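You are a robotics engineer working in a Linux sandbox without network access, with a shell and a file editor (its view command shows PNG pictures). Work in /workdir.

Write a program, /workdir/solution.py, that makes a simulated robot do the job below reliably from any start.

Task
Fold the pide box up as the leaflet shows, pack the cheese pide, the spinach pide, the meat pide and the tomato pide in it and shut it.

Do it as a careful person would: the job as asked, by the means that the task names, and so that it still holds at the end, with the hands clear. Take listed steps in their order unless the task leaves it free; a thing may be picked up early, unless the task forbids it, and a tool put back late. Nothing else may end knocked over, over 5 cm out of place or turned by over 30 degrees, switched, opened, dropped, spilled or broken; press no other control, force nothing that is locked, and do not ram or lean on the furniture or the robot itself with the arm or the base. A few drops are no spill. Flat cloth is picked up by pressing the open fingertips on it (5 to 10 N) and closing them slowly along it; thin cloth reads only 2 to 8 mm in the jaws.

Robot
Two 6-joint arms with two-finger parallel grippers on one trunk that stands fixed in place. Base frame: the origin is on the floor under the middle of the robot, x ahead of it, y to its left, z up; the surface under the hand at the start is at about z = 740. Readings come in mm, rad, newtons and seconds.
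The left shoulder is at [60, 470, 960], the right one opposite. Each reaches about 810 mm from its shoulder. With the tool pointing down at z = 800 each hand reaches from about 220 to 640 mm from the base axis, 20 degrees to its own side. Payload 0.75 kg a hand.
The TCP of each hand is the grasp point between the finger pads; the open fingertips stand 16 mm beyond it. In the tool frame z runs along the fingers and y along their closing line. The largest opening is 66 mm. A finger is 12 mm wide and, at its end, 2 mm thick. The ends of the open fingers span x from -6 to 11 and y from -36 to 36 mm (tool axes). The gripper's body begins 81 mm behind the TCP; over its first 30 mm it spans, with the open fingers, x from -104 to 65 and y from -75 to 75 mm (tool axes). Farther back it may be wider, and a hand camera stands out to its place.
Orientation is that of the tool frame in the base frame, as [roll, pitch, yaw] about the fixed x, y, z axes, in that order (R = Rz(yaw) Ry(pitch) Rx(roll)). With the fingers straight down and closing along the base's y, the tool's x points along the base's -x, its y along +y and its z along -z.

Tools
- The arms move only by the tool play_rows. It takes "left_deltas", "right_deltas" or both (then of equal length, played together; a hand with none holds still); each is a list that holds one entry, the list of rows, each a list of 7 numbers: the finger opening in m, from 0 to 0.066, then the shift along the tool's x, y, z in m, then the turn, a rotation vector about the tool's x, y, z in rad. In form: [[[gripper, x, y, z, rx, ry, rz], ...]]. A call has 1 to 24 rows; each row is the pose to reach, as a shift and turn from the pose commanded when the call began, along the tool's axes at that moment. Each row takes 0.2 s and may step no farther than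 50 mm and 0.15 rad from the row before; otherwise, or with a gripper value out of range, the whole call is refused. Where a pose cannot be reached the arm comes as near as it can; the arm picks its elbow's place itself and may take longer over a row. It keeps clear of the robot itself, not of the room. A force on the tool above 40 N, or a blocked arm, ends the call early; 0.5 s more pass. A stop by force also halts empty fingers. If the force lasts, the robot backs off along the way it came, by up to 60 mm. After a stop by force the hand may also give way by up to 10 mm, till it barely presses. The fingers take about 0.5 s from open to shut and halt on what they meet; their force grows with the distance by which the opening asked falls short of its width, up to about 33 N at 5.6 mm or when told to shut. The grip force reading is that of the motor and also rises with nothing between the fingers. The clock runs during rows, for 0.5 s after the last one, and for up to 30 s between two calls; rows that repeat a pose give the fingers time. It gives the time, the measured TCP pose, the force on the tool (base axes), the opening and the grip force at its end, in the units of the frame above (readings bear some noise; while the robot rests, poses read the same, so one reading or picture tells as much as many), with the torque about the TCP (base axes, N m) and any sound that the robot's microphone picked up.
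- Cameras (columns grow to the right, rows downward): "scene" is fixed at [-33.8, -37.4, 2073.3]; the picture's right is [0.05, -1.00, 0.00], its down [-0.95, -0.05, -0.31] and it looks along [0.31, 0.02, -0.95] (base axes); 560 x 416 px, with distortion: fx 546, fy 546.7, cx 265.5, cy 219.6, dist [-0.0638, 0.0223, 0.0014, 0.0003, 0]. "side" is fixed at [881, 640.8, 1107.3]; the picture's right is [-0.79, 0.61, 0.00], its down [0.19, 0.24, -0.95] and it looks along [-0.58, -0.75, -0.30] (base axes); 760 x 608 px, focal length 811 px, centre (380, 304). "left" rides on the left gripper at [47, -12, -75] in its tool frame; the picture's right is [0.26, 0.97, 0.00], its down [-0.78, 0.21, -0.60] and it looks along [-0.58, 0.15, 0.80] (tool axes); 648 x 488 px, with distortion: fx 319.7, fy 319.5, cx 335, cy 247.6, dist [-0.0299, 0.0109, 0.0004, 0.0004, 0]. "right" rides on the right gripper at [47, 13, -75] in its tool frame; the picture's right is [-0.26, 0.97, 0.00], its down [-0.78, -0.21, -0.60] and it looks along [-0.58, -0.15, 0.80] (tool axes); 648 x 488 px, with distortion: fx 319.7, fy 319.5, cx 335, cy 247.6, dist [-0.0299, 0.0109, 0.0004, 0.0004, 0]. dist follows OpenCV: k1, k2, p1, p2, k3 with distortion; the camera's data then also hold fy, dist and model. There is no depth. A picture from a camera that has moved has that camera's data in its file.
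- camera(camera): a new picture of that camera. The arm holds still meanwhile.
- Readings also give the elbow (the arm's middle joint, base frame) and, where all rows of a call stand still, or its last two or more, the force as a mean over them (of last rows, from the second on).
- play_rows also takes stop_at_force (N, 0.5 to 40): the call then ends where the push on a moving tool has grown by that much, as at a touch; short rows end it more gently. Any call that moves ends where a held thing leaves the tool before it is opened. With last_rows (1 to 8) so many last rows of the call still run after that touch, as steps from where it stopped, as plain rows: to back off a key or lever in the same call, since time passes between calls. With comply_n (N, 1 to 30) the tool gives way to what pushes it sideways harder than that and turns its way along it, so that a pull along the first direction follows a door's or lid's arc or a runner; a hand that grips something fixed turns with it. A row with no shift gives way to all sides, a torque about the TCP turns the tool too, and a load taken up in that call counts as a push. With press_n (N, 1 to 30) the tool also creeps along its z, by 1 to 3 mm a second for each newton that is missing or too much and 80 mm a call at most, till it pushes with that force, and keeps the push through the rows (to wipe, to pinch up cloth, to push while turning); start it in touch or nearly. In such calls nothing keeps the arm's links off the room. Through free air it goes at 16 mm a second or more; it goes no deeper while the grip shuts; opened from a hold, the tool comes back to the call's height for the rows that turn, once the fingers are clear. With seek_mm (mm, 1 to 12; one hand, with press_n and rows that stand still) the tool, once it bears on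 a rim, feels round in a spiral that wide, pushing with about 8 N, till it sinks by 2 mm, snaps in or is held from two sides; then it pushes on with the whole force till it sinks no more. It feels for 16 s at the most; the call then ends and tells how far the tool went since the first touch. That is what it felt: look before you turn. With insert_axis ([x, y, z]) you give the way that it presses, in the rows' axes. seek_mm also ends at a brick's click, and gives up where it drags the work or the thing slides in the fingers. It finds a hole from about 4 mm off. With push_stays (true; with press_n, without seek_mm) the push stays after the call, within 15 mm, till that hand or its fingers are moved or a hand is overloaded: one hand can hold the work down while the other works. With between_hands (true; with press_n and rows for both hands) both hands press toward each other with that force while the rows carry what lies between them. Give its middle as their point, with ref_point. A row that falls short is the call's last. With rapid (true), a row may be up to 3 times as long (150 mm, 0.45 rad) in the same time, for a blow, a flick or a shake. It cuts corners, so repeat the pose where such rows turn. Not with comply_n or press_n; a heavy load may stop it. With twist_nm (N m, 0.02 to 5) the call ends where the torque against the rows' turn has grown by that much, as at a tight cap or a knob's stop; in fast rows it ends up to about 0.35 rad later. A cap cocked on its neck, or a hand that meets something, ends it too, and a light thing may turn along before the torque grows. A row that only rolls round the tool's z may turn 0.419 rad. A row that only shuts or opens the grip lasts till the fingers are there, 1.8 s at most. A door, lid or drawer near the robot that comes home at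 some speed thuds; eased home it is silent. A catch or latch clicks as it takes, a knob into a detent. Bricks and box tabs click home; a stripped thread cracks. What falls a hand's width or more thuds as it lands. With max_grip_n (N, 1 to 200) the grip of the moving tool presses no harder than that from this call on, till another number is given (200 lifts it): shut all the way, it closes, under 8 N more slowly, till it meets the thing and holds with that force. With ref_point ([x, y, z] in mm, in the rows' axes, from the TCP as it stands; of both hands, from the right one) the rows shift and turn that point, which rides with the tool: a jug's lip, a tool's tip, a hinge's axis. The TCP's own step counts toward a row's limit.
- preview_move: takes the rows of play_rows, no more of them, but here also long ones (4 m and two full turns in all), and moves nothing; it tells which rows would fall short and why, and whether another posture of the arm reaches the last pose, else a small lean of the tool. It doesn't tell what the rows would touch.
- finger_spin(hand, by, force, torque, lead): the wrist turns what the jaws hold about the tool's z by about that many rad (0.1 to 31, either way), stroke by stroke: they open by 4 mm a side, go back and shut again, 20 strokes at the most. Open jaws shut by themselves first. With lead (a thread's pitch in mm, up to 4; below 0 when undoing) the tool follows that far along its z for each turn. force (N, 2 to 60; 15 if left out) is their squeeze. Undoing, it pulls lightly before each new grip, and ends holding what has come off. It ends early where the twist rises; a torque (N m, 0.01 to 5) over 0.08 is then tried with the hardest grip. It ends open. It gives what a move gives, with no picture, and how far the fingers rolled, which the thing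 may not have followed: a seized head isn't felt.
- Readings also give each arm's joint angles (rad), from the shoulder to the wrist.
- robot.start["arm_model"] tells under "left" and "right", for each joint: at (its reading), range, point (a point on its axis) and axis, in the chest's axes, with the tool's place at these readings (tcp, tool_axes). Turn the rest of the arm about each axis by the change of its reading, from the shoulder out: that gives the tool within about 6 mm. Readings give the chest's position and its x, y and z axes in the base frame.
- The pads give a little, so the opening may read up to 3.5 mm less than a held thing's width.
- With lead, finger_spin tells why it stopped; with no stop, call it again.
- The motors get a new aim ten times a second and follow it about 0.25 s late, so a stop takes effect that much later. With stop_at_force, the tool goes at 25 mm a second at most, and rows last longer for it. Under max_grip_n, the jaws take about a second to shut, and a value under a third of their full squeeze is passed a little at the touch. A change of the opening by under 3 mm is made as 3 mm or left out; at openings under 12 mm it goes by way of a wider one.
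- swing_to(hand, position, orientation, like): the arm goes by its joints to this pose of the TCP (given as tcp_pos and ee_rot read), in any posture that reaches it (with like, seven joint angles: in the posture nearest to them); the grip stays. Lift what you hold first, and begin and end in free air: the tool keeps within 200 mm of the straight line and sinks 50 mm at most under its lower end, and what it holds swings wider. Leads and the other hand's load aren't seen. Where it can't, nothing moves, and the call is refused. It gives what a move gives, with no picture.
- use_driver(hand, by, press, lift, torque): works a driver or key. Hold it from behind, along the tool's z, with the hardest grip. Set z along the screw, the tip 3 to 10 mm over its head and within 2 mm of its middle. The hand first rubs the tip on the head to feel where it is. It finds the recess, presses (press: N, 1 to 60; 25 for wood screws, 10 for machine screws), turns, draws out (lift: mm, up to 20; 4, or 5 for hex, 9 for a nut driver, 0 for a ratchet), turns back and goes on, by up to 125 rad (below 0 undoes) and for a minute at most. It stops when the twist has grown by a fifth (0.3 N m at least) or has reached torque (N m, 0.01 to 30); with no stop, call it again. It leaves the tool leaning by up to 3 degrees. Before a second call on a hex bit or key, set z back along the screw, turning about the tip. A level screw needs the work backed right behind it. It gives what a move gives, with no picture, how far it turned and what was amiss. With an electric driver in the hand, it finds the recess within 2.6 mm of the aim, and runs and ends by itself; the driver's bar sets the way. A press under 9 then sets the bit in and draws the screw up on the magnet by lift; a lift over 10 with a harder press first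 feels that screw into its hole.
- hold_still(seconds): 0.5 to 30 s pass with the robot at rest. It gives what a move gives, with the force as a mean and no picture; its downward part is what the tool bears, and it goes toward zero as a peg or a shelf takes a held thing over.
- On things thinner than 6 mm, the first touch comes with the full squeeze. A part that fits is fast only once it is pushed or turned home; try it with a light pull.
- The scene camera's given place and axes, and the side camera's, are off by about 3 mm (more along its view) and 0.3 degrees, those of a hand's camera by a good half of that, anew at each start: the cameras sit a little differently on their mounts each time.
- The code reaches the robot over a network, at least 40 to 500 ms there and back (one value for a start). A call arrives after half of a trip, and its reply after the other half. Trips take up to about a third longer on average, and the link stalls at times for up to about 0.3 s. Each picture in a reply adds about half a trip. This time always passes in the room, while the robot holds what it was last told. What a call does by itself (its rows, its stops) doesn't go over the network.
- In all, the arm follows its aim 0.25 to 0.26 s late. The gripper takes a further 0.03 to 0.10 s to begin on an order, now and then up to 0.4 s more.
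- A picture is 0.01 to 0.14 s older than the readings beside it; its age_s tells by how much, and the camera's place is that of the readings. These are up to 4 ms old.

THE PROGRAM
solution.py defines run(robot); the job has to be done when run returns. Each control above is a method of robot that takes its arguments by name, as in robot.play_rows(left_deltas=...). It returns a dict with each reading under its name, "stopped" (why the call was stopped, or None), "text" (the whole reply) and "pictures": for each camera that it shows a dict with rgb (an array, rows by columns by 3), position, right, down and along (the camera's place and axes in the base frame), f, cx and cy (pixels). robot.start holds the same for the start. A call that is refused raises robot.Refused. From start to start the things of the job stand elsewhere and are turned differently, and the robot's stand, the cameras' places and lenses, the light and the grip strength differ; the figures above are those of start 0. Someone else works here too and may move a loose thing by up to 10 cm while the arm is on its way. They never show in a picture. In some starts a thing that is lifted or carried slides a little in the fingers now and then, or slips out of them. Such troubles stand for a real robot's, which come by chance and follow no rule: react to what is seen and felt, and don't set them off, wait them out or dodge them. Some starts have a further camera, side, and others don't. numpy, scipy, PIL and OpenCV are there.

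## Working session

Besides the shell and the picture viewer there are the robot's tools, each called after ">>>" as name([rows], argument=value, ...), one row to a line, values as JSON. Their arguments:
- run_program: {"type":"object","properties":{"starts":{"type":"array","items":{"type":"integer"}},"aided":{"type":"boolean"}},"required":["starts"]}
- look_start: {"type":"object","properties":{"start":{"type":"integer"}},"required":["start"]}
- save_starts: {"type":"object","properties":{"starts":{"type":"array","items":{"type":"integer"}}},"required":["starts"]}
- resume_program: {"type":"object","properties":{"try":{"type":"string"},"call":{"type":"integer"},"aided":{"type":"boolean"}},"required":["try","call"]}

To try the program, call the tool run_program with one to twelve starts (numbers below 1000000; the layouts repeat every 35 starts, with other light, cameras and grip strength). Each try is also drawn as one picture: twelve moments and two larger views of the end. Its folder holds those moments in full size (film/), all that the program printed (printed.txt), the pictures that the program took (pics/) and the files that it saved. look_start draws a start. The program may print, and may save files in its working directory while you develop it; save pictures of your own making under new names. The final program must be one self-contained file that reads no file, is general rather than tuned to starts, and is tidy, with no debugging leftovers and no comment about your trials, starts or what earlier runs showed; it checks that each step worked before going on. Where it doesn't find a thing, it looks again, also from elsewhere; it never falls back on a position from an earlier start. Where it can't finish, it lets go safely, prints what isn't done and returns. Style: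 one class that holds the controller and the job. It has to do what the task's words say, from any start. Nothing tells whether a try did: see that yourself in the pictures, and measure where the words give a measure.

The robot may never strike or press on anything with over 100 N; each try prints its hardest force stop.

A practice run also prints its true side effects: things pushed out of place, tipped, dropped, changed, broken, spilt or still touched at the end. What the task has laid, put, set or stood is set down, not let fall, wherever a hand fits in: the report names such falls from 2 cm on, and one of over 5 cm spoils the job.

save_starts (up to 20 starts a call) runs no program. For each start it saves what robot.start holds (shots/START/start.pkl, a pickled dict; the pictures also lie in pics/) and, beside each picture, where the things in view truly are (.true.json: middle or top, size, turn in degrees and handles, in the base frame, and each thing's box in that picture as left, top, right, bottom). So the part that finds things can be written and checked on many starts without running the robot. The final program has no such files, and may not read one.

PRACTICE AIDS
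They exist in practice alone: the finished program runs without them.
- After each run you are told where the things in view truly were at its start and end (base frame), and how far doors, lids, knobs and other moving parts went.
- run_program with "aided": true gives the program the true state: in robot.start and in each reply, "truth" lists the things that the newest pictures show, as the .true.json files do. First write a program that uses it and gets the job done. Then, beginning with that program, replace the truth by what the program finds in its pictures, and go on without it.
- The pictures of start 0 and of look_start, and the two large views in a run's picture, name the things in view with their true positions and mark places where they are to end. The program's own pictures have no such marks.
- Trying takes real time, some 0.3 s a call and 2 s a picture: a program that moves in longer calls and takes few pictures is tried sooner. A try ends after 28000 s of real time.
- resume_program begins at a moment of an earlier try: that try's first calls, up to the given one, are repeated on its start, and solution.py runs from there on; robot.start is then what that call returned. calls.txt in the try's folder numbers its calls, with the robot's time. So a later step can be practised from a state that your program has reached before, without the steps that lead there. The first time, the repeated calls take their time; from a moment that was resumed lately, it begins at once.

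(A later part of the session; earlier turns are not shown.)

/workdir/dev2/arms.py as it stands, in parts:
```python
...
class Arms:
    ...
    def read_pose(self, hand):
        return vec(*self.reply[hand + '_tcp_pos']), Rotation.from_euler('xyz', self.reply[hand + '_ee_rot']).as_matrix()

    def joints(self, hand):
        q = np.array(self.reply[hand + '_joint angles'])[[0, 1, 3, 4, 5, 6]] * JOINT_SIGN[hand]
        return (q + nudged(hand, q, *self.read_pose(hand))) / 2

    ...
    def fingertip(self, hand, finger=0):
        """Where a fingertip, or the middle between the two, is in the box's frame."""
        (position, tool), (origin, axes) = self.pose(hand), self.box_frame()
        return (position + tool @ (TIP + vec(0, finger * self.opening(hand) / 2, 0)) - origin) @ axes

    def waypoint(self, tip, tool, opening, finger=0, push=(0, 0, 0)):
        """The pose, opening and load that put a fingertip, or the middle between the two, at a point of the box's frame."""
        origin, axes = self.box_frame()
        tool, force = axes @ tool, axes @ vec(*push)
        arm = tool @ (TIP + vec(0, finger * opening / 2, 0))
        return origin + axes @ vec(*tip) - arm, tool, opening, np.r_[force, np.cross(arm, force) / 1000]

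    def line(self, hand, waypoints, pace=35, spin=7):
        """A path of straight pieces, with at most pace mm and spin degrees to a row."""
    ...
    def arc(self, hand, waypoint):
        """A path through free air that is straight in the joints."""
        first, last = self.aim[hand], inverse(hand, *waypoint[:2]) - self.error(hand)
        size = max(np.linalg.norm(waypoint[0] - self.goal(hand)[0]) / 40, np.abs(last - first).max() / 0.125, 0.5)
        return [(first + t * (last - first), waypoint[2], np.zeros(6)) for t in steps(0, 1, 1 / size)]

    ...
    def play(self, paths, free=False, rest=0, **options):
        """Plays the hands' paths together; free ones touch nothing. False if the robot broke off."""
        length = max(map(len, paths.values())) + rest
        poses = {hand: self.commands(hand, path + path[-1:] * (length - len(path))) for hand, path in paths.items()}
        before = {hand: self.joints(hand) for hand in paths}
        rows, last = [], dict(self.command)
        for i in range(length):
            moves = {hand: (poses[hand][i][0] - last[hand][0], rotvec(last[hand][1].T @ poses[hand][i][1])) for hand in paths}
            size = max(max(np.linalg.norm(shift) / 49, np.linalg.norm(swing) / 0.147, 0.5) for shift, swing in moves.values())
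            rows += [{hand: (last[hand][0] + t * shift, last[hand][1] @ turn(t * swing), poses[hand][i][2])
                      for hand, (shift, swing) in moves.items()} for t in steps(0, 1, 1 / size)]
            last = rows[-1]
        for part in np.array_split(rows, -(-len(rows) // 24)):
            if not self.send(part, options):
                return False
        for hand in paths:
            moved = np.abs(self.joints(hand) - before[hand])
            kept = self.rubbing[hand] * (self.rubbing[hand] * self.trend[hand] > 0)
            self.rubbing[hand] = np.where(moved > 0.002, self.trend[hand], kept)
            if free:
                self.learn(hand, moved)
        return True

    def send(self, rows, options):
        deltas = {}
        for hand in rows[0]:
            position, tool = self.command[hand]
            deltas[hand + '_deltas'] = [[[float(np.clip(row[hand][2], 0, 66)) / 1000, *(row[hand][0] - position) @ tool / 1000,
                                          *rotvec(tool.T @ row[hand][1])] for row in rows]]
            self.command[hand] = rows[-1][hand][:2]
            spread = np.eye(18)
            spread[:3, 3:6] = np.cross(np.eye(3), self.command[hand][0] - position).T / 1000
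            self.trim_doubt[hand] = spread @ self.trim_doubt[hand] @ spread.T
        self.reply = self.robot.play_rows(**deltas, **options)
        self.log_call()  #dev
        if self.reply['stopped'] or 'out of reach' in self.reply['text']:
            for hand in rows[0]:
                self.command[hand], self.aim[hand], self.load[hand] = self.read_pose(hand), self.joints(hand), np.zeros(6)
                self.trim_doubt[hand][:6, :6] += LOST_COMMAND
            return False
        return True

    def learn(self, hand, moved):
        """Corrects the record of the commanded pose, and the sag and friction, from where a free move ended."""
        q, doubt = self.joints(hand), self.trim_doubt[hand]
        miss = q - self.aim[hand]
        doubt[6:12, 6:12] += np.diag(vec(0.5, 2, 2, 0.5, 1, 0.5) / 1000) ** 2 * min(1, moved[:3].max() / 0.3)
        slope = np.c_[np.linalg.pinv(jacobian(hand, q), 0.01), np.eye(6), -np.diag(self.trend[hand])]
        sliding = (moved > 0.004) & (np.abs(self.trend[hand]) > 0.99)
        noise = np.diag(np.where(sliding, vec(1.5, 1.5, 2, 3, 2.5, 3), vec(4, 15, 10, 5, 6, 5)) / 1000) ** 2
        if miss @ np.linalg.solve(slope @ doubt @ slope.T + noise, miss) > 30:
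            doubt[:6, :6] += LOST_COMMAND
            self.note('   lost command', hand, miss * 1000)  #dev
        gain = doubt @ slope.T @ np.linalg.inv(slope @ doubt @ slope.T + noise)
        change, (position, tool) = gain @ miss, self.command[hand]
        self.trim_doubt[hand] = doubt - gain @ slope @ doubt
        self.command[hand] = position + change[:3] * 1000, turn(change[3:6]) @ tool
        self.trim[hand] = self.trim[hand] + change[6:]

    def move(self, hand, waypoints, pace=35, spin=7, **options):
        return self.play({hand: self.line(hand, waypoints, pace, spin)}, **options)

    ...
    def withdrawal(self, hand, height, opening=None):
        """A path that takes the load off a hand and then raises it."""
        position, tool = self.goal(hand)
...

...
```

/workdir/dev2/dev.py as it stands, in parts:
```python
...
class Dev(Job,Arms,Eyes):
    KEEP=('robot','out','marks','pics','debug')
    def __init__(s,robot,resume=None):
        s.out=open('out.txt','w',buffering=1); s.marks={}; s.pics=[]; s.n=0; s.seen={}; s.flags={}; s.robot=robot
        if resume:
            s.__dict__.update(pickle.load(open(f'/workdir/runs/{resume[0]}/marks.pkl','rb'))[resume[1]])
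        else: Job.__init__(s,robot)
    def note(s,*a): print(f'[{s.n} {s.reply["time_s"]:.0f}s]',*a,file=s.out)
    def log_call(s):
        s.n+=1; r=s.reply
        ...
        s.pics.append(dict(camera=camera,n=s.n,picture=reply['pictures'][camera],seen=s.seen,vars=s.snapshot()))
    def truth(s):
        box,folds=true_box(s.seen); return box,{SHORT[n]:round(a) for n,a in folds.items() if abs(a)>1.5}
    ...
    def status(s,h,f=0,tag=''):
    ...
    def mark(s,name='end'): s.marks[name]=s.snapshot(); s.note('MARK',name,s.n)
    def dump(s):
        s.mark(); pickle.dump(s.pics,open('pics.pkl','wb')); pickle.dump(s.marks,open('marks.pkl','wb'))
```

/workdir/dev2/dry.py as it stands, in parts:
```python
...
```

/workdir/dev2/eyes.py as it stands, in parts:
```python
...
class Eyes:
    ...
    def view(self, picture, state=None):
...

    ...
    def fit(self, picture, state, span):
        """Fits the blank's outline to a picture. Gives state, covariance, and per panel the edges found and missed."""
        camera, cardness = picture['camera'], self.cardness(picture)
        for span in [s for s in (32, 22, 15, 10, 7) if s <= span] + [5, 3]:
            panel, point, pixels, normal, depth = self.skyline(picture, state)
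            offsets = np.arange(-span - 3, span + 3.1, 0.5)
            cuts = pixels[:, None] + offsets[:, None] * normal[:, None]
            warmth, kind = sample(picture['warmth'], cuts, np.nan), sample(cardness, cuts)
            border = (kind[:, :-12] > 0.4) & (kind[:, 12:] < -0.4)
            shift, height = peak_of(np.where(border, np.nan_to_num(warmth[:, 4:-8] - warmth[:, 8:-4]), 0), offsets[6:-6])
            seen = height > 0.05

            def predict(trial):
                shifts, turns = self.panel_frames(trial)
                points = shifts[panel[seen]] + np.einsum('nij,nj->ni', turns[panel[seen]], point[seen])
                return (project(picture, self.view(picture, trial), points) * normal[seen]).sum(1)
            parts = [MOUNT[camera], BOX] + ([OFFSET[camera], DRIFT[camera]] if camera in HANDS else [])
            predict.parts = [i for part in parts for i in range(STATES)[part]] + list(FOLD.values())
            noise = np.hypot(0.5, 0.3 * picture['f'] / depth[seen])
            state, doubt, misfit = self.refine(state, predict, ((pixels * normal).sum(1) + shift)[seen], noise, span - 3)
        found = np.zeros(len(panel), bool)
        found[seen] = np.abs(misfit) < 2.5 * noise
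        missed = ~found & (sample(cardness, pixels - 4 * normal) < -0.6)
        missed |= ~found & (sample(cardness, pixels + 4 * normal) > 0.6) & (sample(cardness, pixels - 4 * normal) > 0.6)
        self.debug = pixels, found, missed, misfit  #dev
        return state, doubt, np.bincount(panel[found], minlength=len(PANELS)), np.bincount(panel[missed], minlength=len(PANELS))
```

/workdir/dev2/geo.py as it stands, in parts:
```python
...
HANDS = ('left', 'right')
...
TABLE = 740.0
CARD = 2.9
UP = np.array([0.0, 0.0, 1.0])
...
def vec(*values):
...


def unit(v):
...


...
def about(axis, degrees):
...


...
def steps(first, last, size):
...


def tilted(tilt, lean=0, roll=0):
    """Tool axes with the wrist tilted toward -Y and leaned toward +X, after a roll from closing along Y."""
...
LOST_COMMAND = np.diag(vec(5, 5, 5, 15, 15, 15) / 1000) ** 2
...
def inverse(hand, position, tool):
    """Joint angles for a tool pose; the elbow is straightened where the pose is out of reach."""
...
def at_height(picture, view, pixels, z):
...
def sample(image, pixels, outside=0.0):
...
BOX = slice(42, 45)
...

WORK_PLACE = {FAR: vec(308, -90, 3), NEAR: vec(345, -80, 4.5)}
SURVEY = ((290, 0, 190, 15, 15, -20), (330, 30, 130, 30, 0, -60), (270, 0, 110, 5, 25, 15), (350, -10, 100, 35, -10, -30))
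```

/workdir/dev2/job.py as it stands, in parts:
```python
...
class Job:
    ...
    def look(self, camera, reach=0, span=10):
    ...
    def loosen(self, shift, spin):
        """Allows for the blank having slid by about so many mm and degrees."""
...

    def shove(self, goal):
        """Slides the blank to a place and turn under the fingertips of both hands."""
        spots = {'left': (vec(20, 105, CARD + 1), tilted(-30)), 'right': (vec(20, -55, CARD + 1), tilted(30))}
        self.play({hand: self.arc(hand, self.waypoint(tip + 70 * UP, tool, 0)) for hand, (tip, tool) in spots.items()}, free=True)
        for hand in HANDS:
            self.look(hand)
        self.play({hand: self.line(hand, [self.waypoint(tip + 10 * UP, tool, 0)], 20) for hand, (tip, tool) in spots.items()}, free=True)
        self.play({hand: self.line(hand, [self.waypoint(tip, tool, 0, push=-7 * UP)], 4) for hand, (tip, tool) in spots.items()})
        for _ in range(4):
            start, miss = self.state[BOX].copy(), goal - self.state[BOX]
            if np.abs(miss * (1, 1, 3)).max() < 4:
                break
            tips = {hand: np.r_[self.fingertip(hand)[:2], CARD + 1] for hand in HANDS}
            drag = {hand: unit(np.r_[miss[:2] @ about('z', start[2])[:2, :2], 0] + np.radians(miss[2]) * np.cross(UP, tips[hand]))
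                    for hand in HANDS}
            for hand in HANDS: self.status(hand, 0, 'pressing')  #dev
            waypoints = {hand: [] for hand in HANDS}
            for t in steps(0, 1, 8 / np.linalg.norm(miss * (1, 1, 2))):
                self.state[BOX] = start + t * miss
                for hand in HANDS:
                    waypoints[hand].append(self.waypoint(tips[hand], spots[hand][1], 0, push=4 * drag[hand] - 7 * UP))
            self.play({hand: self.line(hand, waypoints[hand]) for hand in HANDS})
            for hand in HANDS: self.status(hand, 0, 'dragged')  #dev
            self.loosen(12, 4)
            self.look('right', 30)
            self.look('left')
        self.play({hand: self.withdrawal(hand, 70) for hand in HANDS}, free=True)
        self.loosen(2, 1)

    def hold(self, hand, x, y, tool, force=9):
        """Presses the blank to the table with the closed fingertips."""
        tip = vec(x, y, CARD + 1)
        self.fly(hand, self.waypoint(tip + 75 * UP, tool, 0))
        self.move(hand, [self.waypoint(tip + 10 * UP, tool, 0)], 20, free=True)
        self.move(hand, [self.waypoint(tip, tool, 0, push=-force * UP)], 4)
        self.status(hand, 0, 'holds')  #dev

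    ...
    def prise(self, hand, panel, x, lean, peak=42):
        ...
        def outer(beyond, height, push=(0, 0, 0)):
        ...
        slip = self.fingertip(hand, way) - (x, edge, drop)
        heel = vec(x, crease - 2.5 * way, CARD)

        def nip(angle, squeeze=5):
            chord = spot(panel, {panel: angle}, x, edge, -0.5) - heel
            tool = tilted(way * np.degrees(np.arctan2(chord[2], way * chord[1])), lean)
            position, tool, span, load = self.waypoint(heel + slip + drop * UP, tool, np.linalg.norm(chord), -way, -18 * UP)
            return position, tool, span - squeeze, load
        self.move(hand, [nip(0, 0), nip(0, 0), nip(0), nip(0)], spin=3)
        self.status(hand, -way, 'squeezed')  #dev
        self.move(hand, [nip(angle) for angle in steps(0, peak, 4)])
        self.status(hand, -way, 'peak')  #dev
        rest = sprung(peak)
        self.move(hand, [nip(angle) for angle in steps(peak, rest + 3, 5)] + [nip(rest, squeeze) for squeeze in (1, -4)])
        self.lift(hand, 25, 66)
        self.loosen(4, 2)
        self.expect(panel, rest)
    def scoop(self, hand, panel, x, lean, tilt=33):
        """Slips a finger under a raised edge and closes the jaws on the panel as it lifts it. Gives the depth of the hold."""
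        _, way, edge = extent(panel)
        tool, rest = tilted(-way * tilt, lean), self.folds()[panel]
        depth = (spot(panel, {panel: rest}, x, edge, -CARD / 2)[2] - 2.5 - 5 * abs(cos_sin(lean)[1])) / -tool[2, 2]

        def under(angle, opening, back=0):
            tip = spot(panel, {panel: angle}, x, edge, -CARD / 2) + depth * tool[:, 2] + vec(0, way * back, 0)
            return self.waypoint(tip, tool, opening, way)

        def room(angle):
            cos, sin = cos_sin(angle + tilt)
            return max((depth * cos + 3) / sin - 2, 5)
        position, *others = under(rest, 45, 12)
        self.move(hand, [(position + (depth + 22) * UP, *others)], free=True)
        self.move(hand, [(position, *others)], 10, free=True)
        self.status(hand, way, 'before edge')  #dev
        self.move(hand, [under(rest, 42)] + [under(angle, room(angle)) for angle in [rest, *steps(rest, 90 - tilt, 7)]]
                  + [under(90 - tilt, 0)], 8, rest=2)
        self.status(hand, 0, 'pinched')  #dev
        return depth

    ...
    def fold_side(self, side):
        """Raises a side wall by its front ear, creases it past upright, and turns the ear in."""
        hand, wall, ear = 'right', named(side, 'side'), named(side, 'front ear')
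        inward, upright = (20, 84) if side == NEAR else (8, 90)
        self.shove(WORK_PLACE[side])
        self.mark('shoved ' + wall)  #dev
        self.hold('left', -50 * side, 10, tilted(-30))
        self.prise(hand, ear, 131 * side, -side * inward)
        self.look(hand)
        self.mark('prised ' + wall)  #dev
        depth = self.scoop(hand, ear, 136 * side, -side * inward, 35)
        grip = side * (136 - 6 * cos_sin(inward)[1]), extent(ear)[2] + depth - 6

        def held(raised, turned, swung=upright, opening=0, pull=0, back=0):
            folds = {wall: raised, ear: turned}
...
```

View /tmp/v.png

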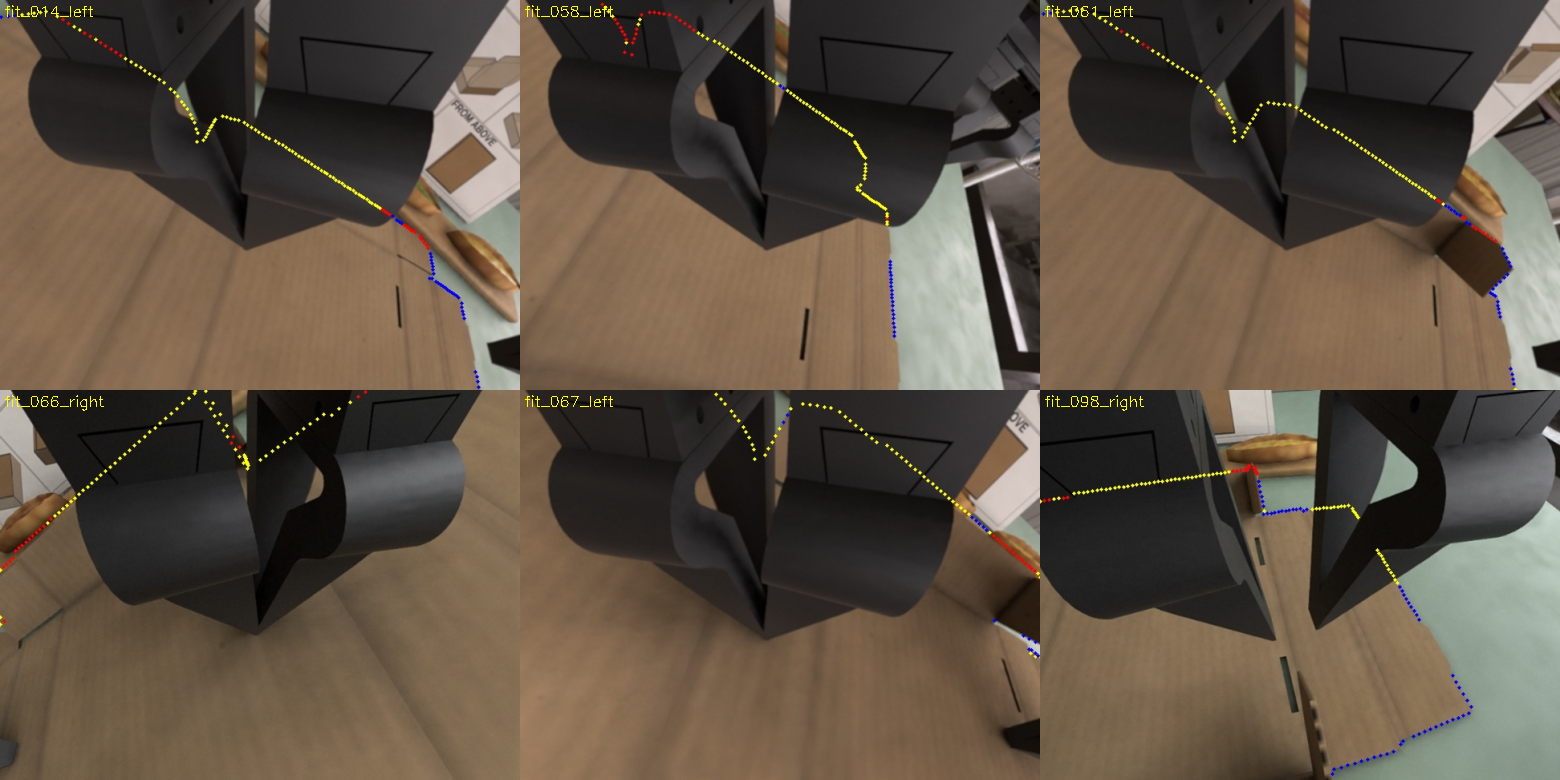

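```bash
cd /workdir/dev2; python3 - <<'E'
s=open('eyes.py').read()
s=s.replace("""        missed = ~found & (sample(cardness, pixels - 4 * normal) < -0.6)
        missed |= ~found & (sample(cardness, pixels + 4 * normal) > 0.6) & (sample(cardness, pixels - 4 * normal) > 0.6)
""","""        inside, outside = (sample(cardness, pixels + k * normal) for k in (-4, 4))
        bare = at_height(picture, self.view(picture, state), pixels + 4 * normal, TABLE)[:, 0] < BOARD_NEAREST
        missed = ~found & ((inside < -0.6) | ((inside > 0.6) & (outside > 0.6) & bare))
""")
s=s.replace("""            seen = height > 0.05
""","""            seen = height > 0.05
""")
open('eyes.py','w').write(s)
g=open('geo.py').read()
g=g.replace("WORK_PLACE =","BOARD_NEAREST = 465\nWORK_PLACE =")
open('geo.py','w').write(g)
a=open('arms.py').read()
old=a[a.index("        if self.reply['stopped'] or 'out of reach'"):a.index("    def learn(")]
a=a.replace(old,'''        if not (self.reply['stopped'] or 'out of reach' in self.reply['text']):
            return True
        for hand in HANDS if self.reply['stopped'] else rows[0]:
            self.command[hand] = self.read_pose(hand)
            self.trim_doubt[hand][:6, :6] += LOST_COMMAND / 25
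            if hand in rows[0]:
                self.aim[hand], self.load[hand] = self.joints(hand), np.zeros(6)
        for hand in set(HANDS) - set(rows[0]):
            if self.load[hand].any():
                self.play({hand: [(self.aim[hand], self.asked[hand], self.load[hand])]})
        return False

''')
a=a.replace("""vec(4, 15, 10, 5, 6, 5)) / 1000) ** 2
""","""vec(4, 15, 10, 5, 6, 5)) / 1000) ** 2
        idle = vec(0, 0, 0, 1, 0, -np.cos(q[4])) * 0.004 / (np.sin(q[4]) ** 2 + 0.02)
        noise += np.outer(idle, idle)
""")
open('arms.py','w').write(a)
j=open('job.py').read()
old=j[j.index("    def shove(self, goal):"):j.index("    def hold(")]
j=j.replace(old,'''    def shove(self, goal):
        """Slides the blank to a place and turn under a fingertip of each hand."""
        spots, fingers = {'left': vec(20, 215, CARD), 'right': vec(20, -110, CARD)}, {'left': 1, 'right': -1}

        def pressing(hand, height=0, push=(0, 0, 0)):
            return self.waypoint(spots[hand] + height * UP, tilted(-20 * fingers[hand]), 66, fingers[hand], push)
        self.play({hand: self.arc(hand, pressing(hand, 70)) for hand in HANDS}, free=True)
        for hand in HANDS:
            self.look(hand)
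        self.play({hand: self.line(hand, [pressing(hand, 8)], 20) for hand in HANDS}, free=True)
        self.play({hand: self.line(hand, [pressing(hand, 0, -8 * UP)], 4) for hand in HANDS})
        for _ in range(4):
            start, miss = self.state[BOX].copy(), goal - self.state[BOX]
            if np.abs(miss * (1, 1, 3)).max() < 4:
                break
            spots = {hand: self.fingertip(hand, fingers[hand]) for hand in HANDS}
            shift = vec(*miss[:2], 0) @ about('z', start[2])
            for hand in HANDS: self.status(hand, fingers[hand], 'pressing')  #dev
            waypoints = {hand: [] for hand in HANDS}
            for t in steps(0, 1, 8 / np.linalg.norm(miss * (1, 1, 3))):
                self.state[BOX] = start + t * miss
                for hand in HANDS:
                    drag = unit((shift + np.radians(miss[2]) * np.cross(UP, spots[hand])) * (1, 1, 0))
                    waypoints[hand].append(pressing(hand, 0, 4 * drag - 8 * UP))
            self.play({hand: self.line(hand, waypoints[hand]) for hand in HANDS})
            for hand in HANDS: self.status(hand, fingers[hand], 'dragged')  #dev
            self.loosen(12, 4)
            self.look('scene', 30, 5)
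            for hand in HANDS:
                self.look(hand)
        self.play({hand: self.withdrawal(hand, 70) for hand in HANDS}, free=True)
        self.loosen(2, 1)

''')
j=j.replace("self.move(hand, [nip(0, 0), nip(0, 0), nip(0), nip(0)], spin=3)","self.move(hand, [nip(0, 0), nip(0)], spin=3)")
j=j.replace("return max((depth * cos + 3) / sin - 2, 5)","return (depth * cos + 3) / sin + 7")
j=j.replace("""        self.move(hand, [under(rest, 42)] + [under(angle, room(angle)) for angle in [rest, *steps(rest, 90 - tilt, 7)]]
                  + [under(90 - tilt, 0)], 8, rest=2)
""","""        self.move(hand, [under(rest, 42)] + [under(angle, room(angle)) for angle in steps(rest, 90 - tilt, 7)], 8)
        self.move(hand, [(*under(90 - tilt, CARD)[:2], 0, np.zeros(6))], rest=1)
""")
open('job.py','w').write(j)
E
for s in 25 21 34; do python3 dry.py $s | grep CHECK; done; grep -E "CHECK|!!|lost|peek|BAD" ../runs/033_start4/out.txt | sed 's/  */ /g' | cut -c1-180
```

```text
[0 0s]    CHECK left reach 0.73 line [45]
[7 20s]    CHECK left hands 11 line [162, 81]
[7 20s]    CHECK right hands -13 line [162, 81]
[14 25s] see left BAD 46/13 tip [ 19.7 106.1 72.3] moved [ 0.4 -0. 0.1] box [259.8 -32.7 -1.1] err [-1.8 2. 0.4] 
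[16 27s] lost command left [ -3. 9.7 -5.2 -21.2 -1.2 23.8]
[16 27s] lost command right [ 2.8 4.4 -9.5 -25.9 -6.4 24.2]
[22 33s] see right BAD 34/8 tip [ 29.6 -70.2 2.5] moved [ 3.3 -2.6 0. ] box [305.6 -87.1 2.1] err [-3.1 2.8 0. ] 
[24 35s] lost command left [ 3.2 -13.4 6.8 8.5 6.2 -14. ]
[26 38s] lost command left [ 0.2 2.5 -15.9 14.5 6.4 -11.2]
[28 42s] lost command right [ -3.1 1.5 5.9 19.2 -12.1 -20.8]
[41 65s] lost command right [ 4.7 -2.4 4.3 -23.6 -11. 20.5]
[43 69s] !! stopped in row 9 (right hand): the held thing left the tool; the commanded pose is now the measured one []
[45 73s] peek right [ 260.6 -117.3 12.2] {'fs': 16, 'ffe': 66} 
[47 77s] peek right [ 272.3 -115.9 15.4] {'fs': 96, 'ffe': -12} 1
[49 83s] !! stopped in row 4 (right hand): the force on the tool passed its limit at 45 N (the readings are from after the stop); the commanded pose is now the measured one []
[50 83s] peek right [ 274.4 -108.7 14.5] {'fs': 48, 'ffe': 61} 1
[53 91s] lost command left [ -3.7 -40.3 -11.8 18.9 7.1 -25.9]
[54 91s] see left BAD 28/16 tip [-58.5 -10.2 103. ] moved [-10.1 -13. -0. ] box [316.1 -80. -2. ] err [-9.8 0.5 1.3] {'fs': 66, 'ffe': 85} {'fs': 48, 'ffe': 76}
[55 91s] see right BAD 25/8 tip [ 69.3 -91.4 86.3] moved [-7.1 -3.4 -1.2] box [319.5 -80.5 -2.1] err [-6.4 -0. 1.2] {'fs': 90, 'ffe': 85} {'fs': 48, 'ffe': 76}
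[56 94s] lost command left [ -2. 4.8 12.2 -51.5 -24.6 52.8]
[57 94s] see left BAD 16/33 tip [ 7.4 99.3 71.2] moved [-11.1 -3.6 0.4] box [312.2 -84.3 -0.2] err [-13.6 -3.9 3.1] {'fs': 65, 'ffe': 93} {'fs': 48, 'ffe': 76}
[58 94s] see right BAD 11/42 tip [ 26.1 -62. 73.3] moved [ 0.2 -4.8 -2.6] box [306.6 -84.4 1.1] err [-19.1 -4. 4.3] {'fs': 87, 'ffe': 85} {'fs': 48, 'ffe': 76}
[59 96s] lost command left [ 2.7 -2.1 -7. 22.6 16. -20.3]
[59 96s] lost command right [ -3.7 -3.6 -8. -23. 1.4 20.3]
[62 99s] see right BAD 10/22 tip [ 46.3 -54.5 2.6] moved [25.6 -0.2 -0.5] box [329.1 -73.8 -5.8] err [-28.2 -0.5 -6.2] {'fs': 67, 'ffe': 85} {'fs': 48, 'ffe': 75}
[63 99s] see left BAD 6/13 tip [ 19.6 106. 4.6] moved [-1.9 0.9 0.6] box [339.9 -80.1 0.5] err [-17.5 -6.9 0.2] {'fs': 65, 'ffe': 85} {'fs': 48, 'ffe': 75}
[64 101s] lost command right [ -1.2 7.4 -5.7 19.7 0.9 -16.9]
[66 104s] lost command left [ 0. 8.1 -17.9 6.7 10.2 -4.4]
[84 136s] !! stopped in row 11 (right hand): the held thing left the tool; the commanded pose is now the measured one []
[86 140s] peek right [384. -62.2 3.4] {'ns': 65, 'nfe': 47, 'fs': 50, 'ffe': 75} 
[88 145s] peek right [363. -74.9 0.8] {'ns': 132, 'fs': 48, 'ffe': 75} 
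[88 145s] CHECK right hands 11 line [179]
[90 151s] !! stopped in row 11 (right hand): the arm was blocked (hand on the other arm); the commanded pose is now the measured one []
[91 151s] peek right [367. -57.2 8. ] {'ns': 82, 'nfe': 103, 'fs': 48, 'ffe': 75} 
[91 151s] CHECK right hands 3 line [182]
[92 153s] !! stopped in row 4 (right hand): the arm was blocked (hand on the other arm); the commanded pose is now the measured one []
[92 153s] CHECK left hands 13 line [187]
[93 155s] !! stopped in row 5 (left hand): the arm was blocked; the commanded pose is now the measured one []
[94 155s] see left BAD 0/36 tip [54.6 27.2 34.4] moved [0. 0. 0.] box [356.7 -70.9 0.9] err [-12.2 -13.9 -8.4] {'ns': 66, 'nfe': 85, 'fs': 66, 'ffe': 85} {'ns': 80, 'nfe': 103, 'fs
[95 155s] see right BAD 11/28 tip [-48. -70.7 24.7] moved [-7.1 -6.7 -1.2] box [359.7 -63.6 3.4] err [-9.2 -6.6 -6. ] {'ns': 66, 'nfe': 85, 'fs': 74, 'ffe': 85} {'ns': 80, 'nfe': 1
```

```bash
cd /workdir/dev2; python3 - <<'E'
j=open('job.py').read()
j=j.replace("self.hold('left', -50 * side, 10, tilted(-30))","self.hold('left', -52 * side, 22, tilted(-30))").replace("tool, force=9):","tool, force=14):")
open('job.py','w').write(j)
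a=open('arms.py').read()
a=a.replace("""            if free:
                self.learn(hand, moved)
""","""            self.log_move(hand, moved, free)  #dev
            if free:
                self.learn(hand, moved)
""")
open('arms.py','w').write(a)
d=open('dev.py').read()
d=d.replace("    def truth(s):","""    def log_move(s,h,moved,free):
        s.moves.append(dict(n=s.n,hand=h,aim=s.aim[h].copy(),q=s.joints(h),trend=s.trend[h].copy(),trim=s.trim[h].copy(),moved=moved,free=free,load=s.load[h].copy(),cmd=inverse(h,*s.command[h]),wrench=np.r_[s.reply[h+'_wrist_force'],s.reply[h+'_torque']]))
    def truth(s):""").replace("s.pics=[];","s.pics=[]; s.moves=[];").replace("'pics','debug'","'pics','debug','moves'").replace("s.mark(); pickle","s.mark(); pickle.dump(s.moves,open('moves.pkl','wb')); pickle")
open('dev.py','w').write(d)
E
cat > o.sh <<'E'
#!/bin/bash
# o.sh START [pattern]: the last run's log
d=$(ls -d /workdir/runs/*_start$1 | tail -1); echo $d; grep -E "${2:-.}" $d/out.txt | sed "s/  */ /g; s/\[ /[/g; s/'//g; s/; the commanded pose is now the measured one//" | cut -c1-${3:-190}
E
chmod +x o.sh; python3 dry.py 25 | grep CHECK
```

```text
(no output)
```

>>> run_program(starts=[25,4], aided=true)

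```text
start 25: the program ran to its end; ended at 165 s after 98 calls; force stops 0; side effects: none; picture: runs/034_start25/film.png
truly, at the start (base frame, mm): pide box middle [354.0, -22.0, 741.0], turned 13.0 degrees; cheese pide middle [562.0, -204.0, 763.0], turned 90.0 degrees; pide box inside top [353.0, -21.0, 743.0], turned 13.0 degrees; spinach pide middle [569.0, -50.0, 762.0], turned 85.0 degrees; meat pide middle [576.0, 103.0, 762.0], turned 89.0 degrees; tomato pide middle [584.0, 257.0, 763.0], turned 84.0 degrees; pide box wall top middle [385.0, -157.0, 741.0], turned to -0.0 degrees (shut 90.0, open 0.0); pide box inner wall middle [392.0, -183.0, 741.0], turned to -0.0 degrees (shut 90.0, open 0.0); pide box front wall middle [379.0, -130.0, 741.0], turned to -0.0 degrees (shut 90.0, open 0.0); pide box left front ear middle [248.0, -163.0, 741.0], turned to -0.0 degrees (shut 90.0, open 0.0); pide box right front ear middle [511.0, -101.0, 741.0], turned to -0.0 degrees (shut 90.0, open 0.0); pide box left side middle [222.0, -53.0, 741.0], turned to 0.0 degrees (shut 90.0, open 0.0); pide box back wall middle [328.0, 86.0, 741.0], turned to -0.0 degrees (shut 90.0, open 0.0); pide box right side middle [486.0, 9.0, 741.0], turned to 0.0 degrees (shut 90.0, open 0.0); pide box lid middle [304.0, 188.0, 741.0], turned to 0.0 degrees (shut 90.0, open 0.0); pide box right back ear middle [460.0, 116.0, 741.0], turned to 0.0 degrees (shut 90.0, open 0.0)
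truly, at the end (base frame, mm): pide box middle [344.0, -78.0, 741.0], turned 6.0 degrees; cheese pide middle [562.0, -204.0, 763.0], turned 90.0 degrees; pide box inside top [343.0, -77.0, 743.0], turned 6.0 degrees; spinach pide middle [569.0, -50.0, 762.0], turned 85.0 degrees; meat pide middle [576.0, 103.0, 762.0], turned 89.0 degrees; tomato pide middle [584.0, 257.0, 763.0], turned 84.0 degrees; pide box left front ear middle [260.0, -173.0, 774.0], turned to 84.7 degrees (shut 90.0, open 0.0); pide box right side middle [463.0, -66.0, 764.0], turned to 69.2 degrees (shut 90.0, open 0.0); pide box front wall middle [355.0, -189.0, 742.0], turned to 0.0 degrees (shut 90.0, open 0.0); pide box right back ear middle [451.0, 44.0, 764.0], turned to -0.1 degrees (shut 90.0, open 0.0); pide box wall top middle [358.0, -216.0, 742.0], turned to 0.2 degrees (shut 90.0, open 0.0); pide box left side middle [224.0, -91.0, 764.0], turned to 69.5 degrees (shut 90.0, open 0.0); pide box right front ear middle [445.0, -154.0, 774.0], turned to 84.0 degrees (shut 90.0, open 0.0); pide box back wall middle [332.0, 32.0, 741.0], turned to -0.0 degrees (shut 90.0, open 0.0); pide box inner wall middle [361.0, -242.0, 742.0], turned to 0.0 degrees (shut 90.0, open 0.0); pide board middle [573.0, 26.0, 746.0], turned 87.0 degrees
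truly, parts that move: pide box wall top turns from 90 (shut) to 0 (open) degrees: -0 at the start, -0 to 0.2 on the way, 0.2 at the end; pide box inner wall turns from 90 (shut) to 0 (open) degrees: -0 at the start, -0 to 0.1 on the way, 0 at the end; pide box front wall turns from 90 (shut) to 0 (open) degrees: -0 at the start, -0 to 0.2 on the way, 0 at the end; pide box left front ear turns from 90 (shut) to 0 (open) degrees: -0 at the start, -0.9 to 160.7 on the way, 84.7 at the end; pide box right front ear turns from 90 (shut) to 0 (open) degrees: -0 at the start, -1.1 to 158.9 on the way, 84 at the end; pide box left side turns from 90 (shut) to 0 (open) degrees: 0 at the start, 0 to 133.2 on the way, 69.5 at the end; pide box back wall turns from 90 (shut) to 0 (open) degrees: -0 at the start, -0.1 to 0.2 on the way, -0 at the end; pide box right side turns from 90 (shut) to 0 (open) degrees: 0 at the start, 0 to 133.3 on the way, 69.2 at the end

start 4: the program ran to its end; ended at 145 s after 97 calls; force stops 0; side effects: none; picture: runs/034_start4/film.png
truly, at the start (base frame, mm): pide box middle [262.0, -35.0, 741.0], turned -2.0 degrees; cheese pide middle [522.0, 203.0, 763.0], turned -88.0 degrees; pide box inside top [262.0, -33.0, 743.0], turned -2.0 degrees; spinach pide middle [518.0, 49.0, 762.0], turned -93.0 degrees; meat pide middle [515.0, -105.0, 762.0], turned -89.0 degrees; tomato pide middle [511.0, -259.0, 763.0], turned -94.0 degrees; pide box right front ear middle [394.0, -151.0, 741.0], turned to -0.0 degrees (shut 90.0, open 0.0); pide box right lid wing middle [393.0, 181.0, 741.0], turned to 0.0 degrees (shut 90.0, open 0.0); pide box lid middle [267.0, 182.0, 741.0], turned to 0.0 degrees (shut 90.0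, open 0.0); pide box back wall middle [265.0, 76.0, 741.0], turned to -0.0 degrees (shut 90.0, open 0.0); pide box right back ear middle [400.0, 72.0, 741.0], turned to 0.0 degrees (shut 90.0, open 0.0); pide box inner wall middle [257.0, -200.0, 741.0], turned to -0.0 degrees (shut 90.0, open 0.0); pide box wall top middle [258.0, -173.0, 741.0], turned to -0.0 degrees (shut 90.0, open 0.0); pide box front wall middle [259.0, -145.0, 741.0], turned to -0.0 degrees (shut 90.0, open 0.0); pide box right side middle [397.0, -38.0, 741.0], turned to 0.0 degrees (shut 90.0, open 0.0); pide box lid flap middle [270.0, 283.0, 741.0], turned to 0.0 degrees (shut 90.0, open 0.0)
truly, at the end (base frame, mm): pide box middle [348.0, -88.0, 741.0], turned 4.0 degrees; cheese pide middle [522.0, 203.0, 763.0], turned -88.0 degrees; pide box inside top [348.0, -87.0, 743.0], turned 4.0 degrees; spinach pide middle [518.0, 49.0, 762.0], turned -93.0 degrees; meat pide middle [515.0, -105.0, 762.0], turned -89.0 degrees; tomato pide middle [511.0, -259.0, 763.0], turned -94.0 degrees; pide box left front ear middle [260.0, -180.0, 774.0], turned to 83.4 degrees (shut 90.0, open 0.0); pide box right side middle [468.0, -81.0, 764.0], turned to 68.0 degrees (shut 90.0, open 0.0); pide box front wall middle [355.0, -199.0, 742.0], turned to 0.0 degrees (shut 90.0, open 0.0); pide box right back ear middle [461.0, 29.0, 764.0], turned to -0.3 degrees (shut 90.0, open 0.0); pide box wall top middle [356.0, -226.0, 742.0], turned to 0.0 degrees (shut 90.0, open 0.0); pide box left side middle [228.0, -96.0, 764.0], turned to 68.6 degrees (shut 90.0, open 0.0); pide box back wall middle [341.0, 22.0, 741.0], turned to -0.0 degrees (shut 90.0, open 0.0); pide box right front ear middle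 [447.0, -170.0, 775.0], turned to 81.9 degrees (shut 90.0, open 0.0); pide box inner wall middle [358.0, -253.0, 742.0], turned to 0.0 degrees (shut 90.0, open 0.0); pide board middle [517.0, -28.0, 746.0], turned -91.0 degrees
truly, parts that move: pide box right front ear turns from 90 (shut) to 0 (open) degrees: -0 at the start, -0.5 to 156.6 on the way, 81.9 at the end; pide box right lid wing turns from 90 (shut) to 0 (open) degrees: 0 at the start, 0 to 0.2 on the way, 0.2 at the end; pide box lid turns from 90 (shut) to 0 (open) degrees: 0 at the start, -0.1 to 0 on the way, -0.1 at the end; pide box back wall turns from 90 (shut) to 0 (open) degrees: -0 at the start, -0.1 to 0.1 on the way, -0 at the end; pide box right back ear turns from 90 (shut) to 0 (open) degrees: 0 at the start, -0.3 to 0.1 on the way, -0.3 at the end; pide box inner wall turns from 90 (shut) to 0 (open) degrees: -0 at the start, -0 to -0 on the way, 0 at the end; pide box wall top turns from 90 (shut) to 0 (open) degrees: -0 at the start, -0 to 0.2 on the way, 0 at the end; pide box front wall turns from 90 (shut) to 0 (open) degrees: -0 at the start, -0 to 0.1 on the way, 0 at the end
```

```bash
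cd /workdir; dev2/o.sh 4 'peek|!!|lost|BAD|pinched|wall 85|wall 136|ear 162|MARK|at edge|dragged|see scene' 170; dev2/o.sh 25 'peek|!!|lost|BAD|MARK|see scene' 170; dev2/o.sh 25 . 250 | tail -5
```

```text
/workdir/runs/034_start4
[0 0s] see scene ok 203/0 box [261.9 -37.4 -1.8] 
[12 17s] MARK calibrated 12
[18 31s] dragged left tip [20.7 215.8 5.1] err [0.6 1.6 0.5] rot [-0. -0.2 -0.1] F [-2.8 4.9 5.4] gap 66.0
[18 31s] dragged right tip [18.4 -110.4 2.5] err [-0.8 -0.5 -0.6] rot [-0.3 0.1 0.5] F [-3.8 -0.7 2.1] gap 65.8
[19 31s] see scene ok 108/0 box [304.3 -84.4 2.2] err [-1.8 2.6 0.2] 
[22 32s] dragged left tip [20.9 212.3 4.9] err [-0.1 1.5 0. ] rot [-0. -0.2 -0.2] F [-2.6 4.7 5.4] gap 66.0
[22 32s] dragged right tip [23.1 -116.8 2.8] err [-0.7 -0.3 -0.1] rot [-0.2 0.3 0.1] F [-3. 0.2 2.6] gap 65.8
[23 32s] see scene ok 114/0 box [305.9 -87.8 2.2] err [-2.2 3. -0.2] 
[26 35s] MARK shoved far side 26
[36 46s] at edge right tip [128.9 -142.5 0.3] err [-1.8 -1.3 -0.5] rot [-0.3 0.6 -0.2] F [-5.7 -10.3 5.7] gap 63.1
[41 56s] MARK prised far side 41
[45 63s] pinched right tip [137.5 -109.2 39. ] err [-0.5 -0.3 0.7] rot [-0.1 -0.1 -0. ] F [1. -0.5 3. ] gap 1.8
[46 67s] wall 85 right tip [71.4 -113.4 25.3] err [-0.1 -1.4 2.6] rot [0.5 0.4 -0.7] F [-0.7 -4.2 4.7] gap 2.6
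[47 67s] peek right [306.9 -93.3 1.8] {fs: 80, ffe: 56} 
[48 71s] wall 136 right tip [96.8 -135.4 13.6] err [-1.8 -1.5 0. ] rot [0. 0.9 -0.2] F [-1.6 -1.3 2.3] gap 2.0
[49 71s] peek right [306.9 -93.9 1.8] {fs: 134} 
[51 79s] ear 162 right tip [95.8 -40.6 21.9] err [-1.6 -5.5 1.3] rot [-0.6 0.6 1.8] F [-11.5 -9.7 6.3] gap 2.6
[52 79s] peek right [307.8 -93. 2.2] {fs: 79, ffe: 157} 
[55 84s] see left BAD 27/22 tip [-53.8 28.3 72. ] moved [2.8 1.5 -0.1] box [305.8 -91. 2.4] err [-2. 1.2 0.1] {fs: 66, ffe: 85} {fs: 68, ffe: 82}
[56 84s] MARK folded far side 56
[60 89s] lost command left [-3.7 -7.4 15.5 -6.9 -8.5 3.6]
[62 92s] dragged left tip [19.8 216.9 4.6] err [2.1 -0.7 0.1] rot [0.5 0.1 -0.6] F [-6. 3.9 9.7] gap 65.6
[62 92s] dragged right tip [21.5 -112.1 3. ] err [2.1 -1.5 0.1] rot [-0.1 -0. -0.3] F [-6.5 -4.8 6.9] gap 66.0
[63 92s] see scene ok 84/0 box [346.2 -83.7 4. ] err [0.2 3.1 0.3] {fs: 67, ffe: 82} {fs: 68, ffe: 82}
[66 94s] lost command left [4.5 15.5 -7.2 -8.2 -1.4 13.2]
[66 94s] MARK shoved near side 66
[77 106s] at edge right tip [-130.7 -142. 1.6] err [0.4 -0.8 -0.3] rot [-0.4 0.2 -0.2] F [-2.7 -10.9 7.8] gap 63.1
[82 116s] MARK prised near side 82
[86 124s] pinched right tip [-137.7 -114.7 46.2] err [0.8 -1.4 1.6] rot [-0. 0.1 -0.2] F [0.9 -1. 3.5] gap 1.8
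[87 128s] wall 85 right tip [-63.4 -114.7 24.4] err [2.5 1.3 2.4] rot [0.4 -0.3 -0. ] F [-4.3 -2. 4.1] gap 2.2
[88 128s] peek right [347.8 -87.8 3.6] {ns: 84, nfe: 58, fs: 68, ffe: 82} 
[89 132s] wall 136 right tip [-98.1 -142. 13.9] err [1.4 -1.3 1.1] rot [0.1 -0.7 0.1] F [-0.5 -2.3 1.8] gap 2.0
[90 132s] peek right [347.7 -87.3 3.3] {ns: 134, fs: 68, ffe: 82} 
[92 139s] ear 162 right tip [-92.7 -27.2 22.6] err [2.7 1. 2.9] rot [0.5 -0.4 -0.2] F [2. 4.7 -0.7] gap 2.0
[93 139s] peek right [347.9 -87.9 3.6] {ns: 83, nfe: 160, fs: 68, ffe: 82} 
[95 145s] lost command left [-3.1 5.4 -20.1 12.3 13.6 -17.1]
[96 145s] see left BAD 15/11 tip [55.3 24.1 76.2] moved [0.3 4. -0.1] box [347. -88.3 3.7] err [-0.8 0.1 0.2] {ns: 66, nfe: 85, fs: 67, ffe: 82} {ns: 69, nfe: 83, fs: 68,
[97 145s] MARK folded near side 97
[97 145s] MARK end 97
/workdir/runs/034_start25
[0 0s] see scene ok 199/3 box [358.9 -24.2 13.4] 
[12 18s] MARK calibrated 12
[19 35s] see scene ok 128/0 box [316.5 -83. 4.7] err [2.5 -2.5 -1.1] 
[23 38s] see scene ok 117/0 box [308.8 -89.7 3.1] err [2.4 -2.1 -1.2] 
[26 41s] MARK shoved far side 26
[43 66s] MARK prised far side 43
[49 79s] peek right [305. -91.1 3.5] {fs: 82, ffe: 56} 
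[51 83s] peek right [305.4 -90.8 3.9] {fs: 133} 
[54 91s] peek right [305.7 -90.8 3.9] {fs: 79, ffe: 159} 
[57 98s] see left BAD 32/14 tip [-46.7 24.9 74.1] moved [1.9 2.1 -0.5] box [305.5 -95.5 2.8] err [-0.2 -5. -1.1] {fs: 65, ffe: 85} {fs: 70, ffe: 84}
[58 98s] MARK folded far side 58
[65 106s] see scene ok 199/0 box [343. -81. 4.4] err [2.2 -3.6 -1.3] {fs: 70, ffe: 84} {fs: 69, ffe: 84}
[68 110s] MARK shoved near side 68
[83 133s] MARK prised near side 83
[89 146s] peek right [343.8 -77.6 5.2] {ns: 81, nfe: 54, fs: 69, ffe: 84} 
[91 150s] peek right [344.2 -78.1 5.6] {ns: 133, fs: 69, ffe: 84} 
[94 158s] peek right [344.1 -79.1 5.9] {ns: 81, nfe: 161, fs: 69, ffe: 84} 
[98 164s] MARK folded near side 98
[98 164s] MARK end 98
[94 158s] peek right [344.1 -79.1 5.9] {ns: 81, nfe: 161, fs: 69, ffe: 84} 
[97 164s] see left ok 28/0 tip [56.6 21.4 74.5] moved [1.8 0.7 -1.4] box [342.3 -82.2 4.7] err [-1.2 -3.9 -1.3] {ns: 66, nfe: 85, fs: 71, ffe: 84} {ns: 70, nfe: 85, fs: 69, ffe: 84}
[98 164s] see right ok 59/0 tip [-63.2 -84.5 85.1] moved [-3.9 0.6 1.1] box [345.5 -81.8 4.9] err [2. -3.5 -1.1] {ns: 66, nfe: 88, fs: 71, ffe: 84} {ns: 70, nfe: 85, fs: 69, ffe: 84}
[98 164s] MARK folded near side 98
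[98 164s] MARK end 98
```

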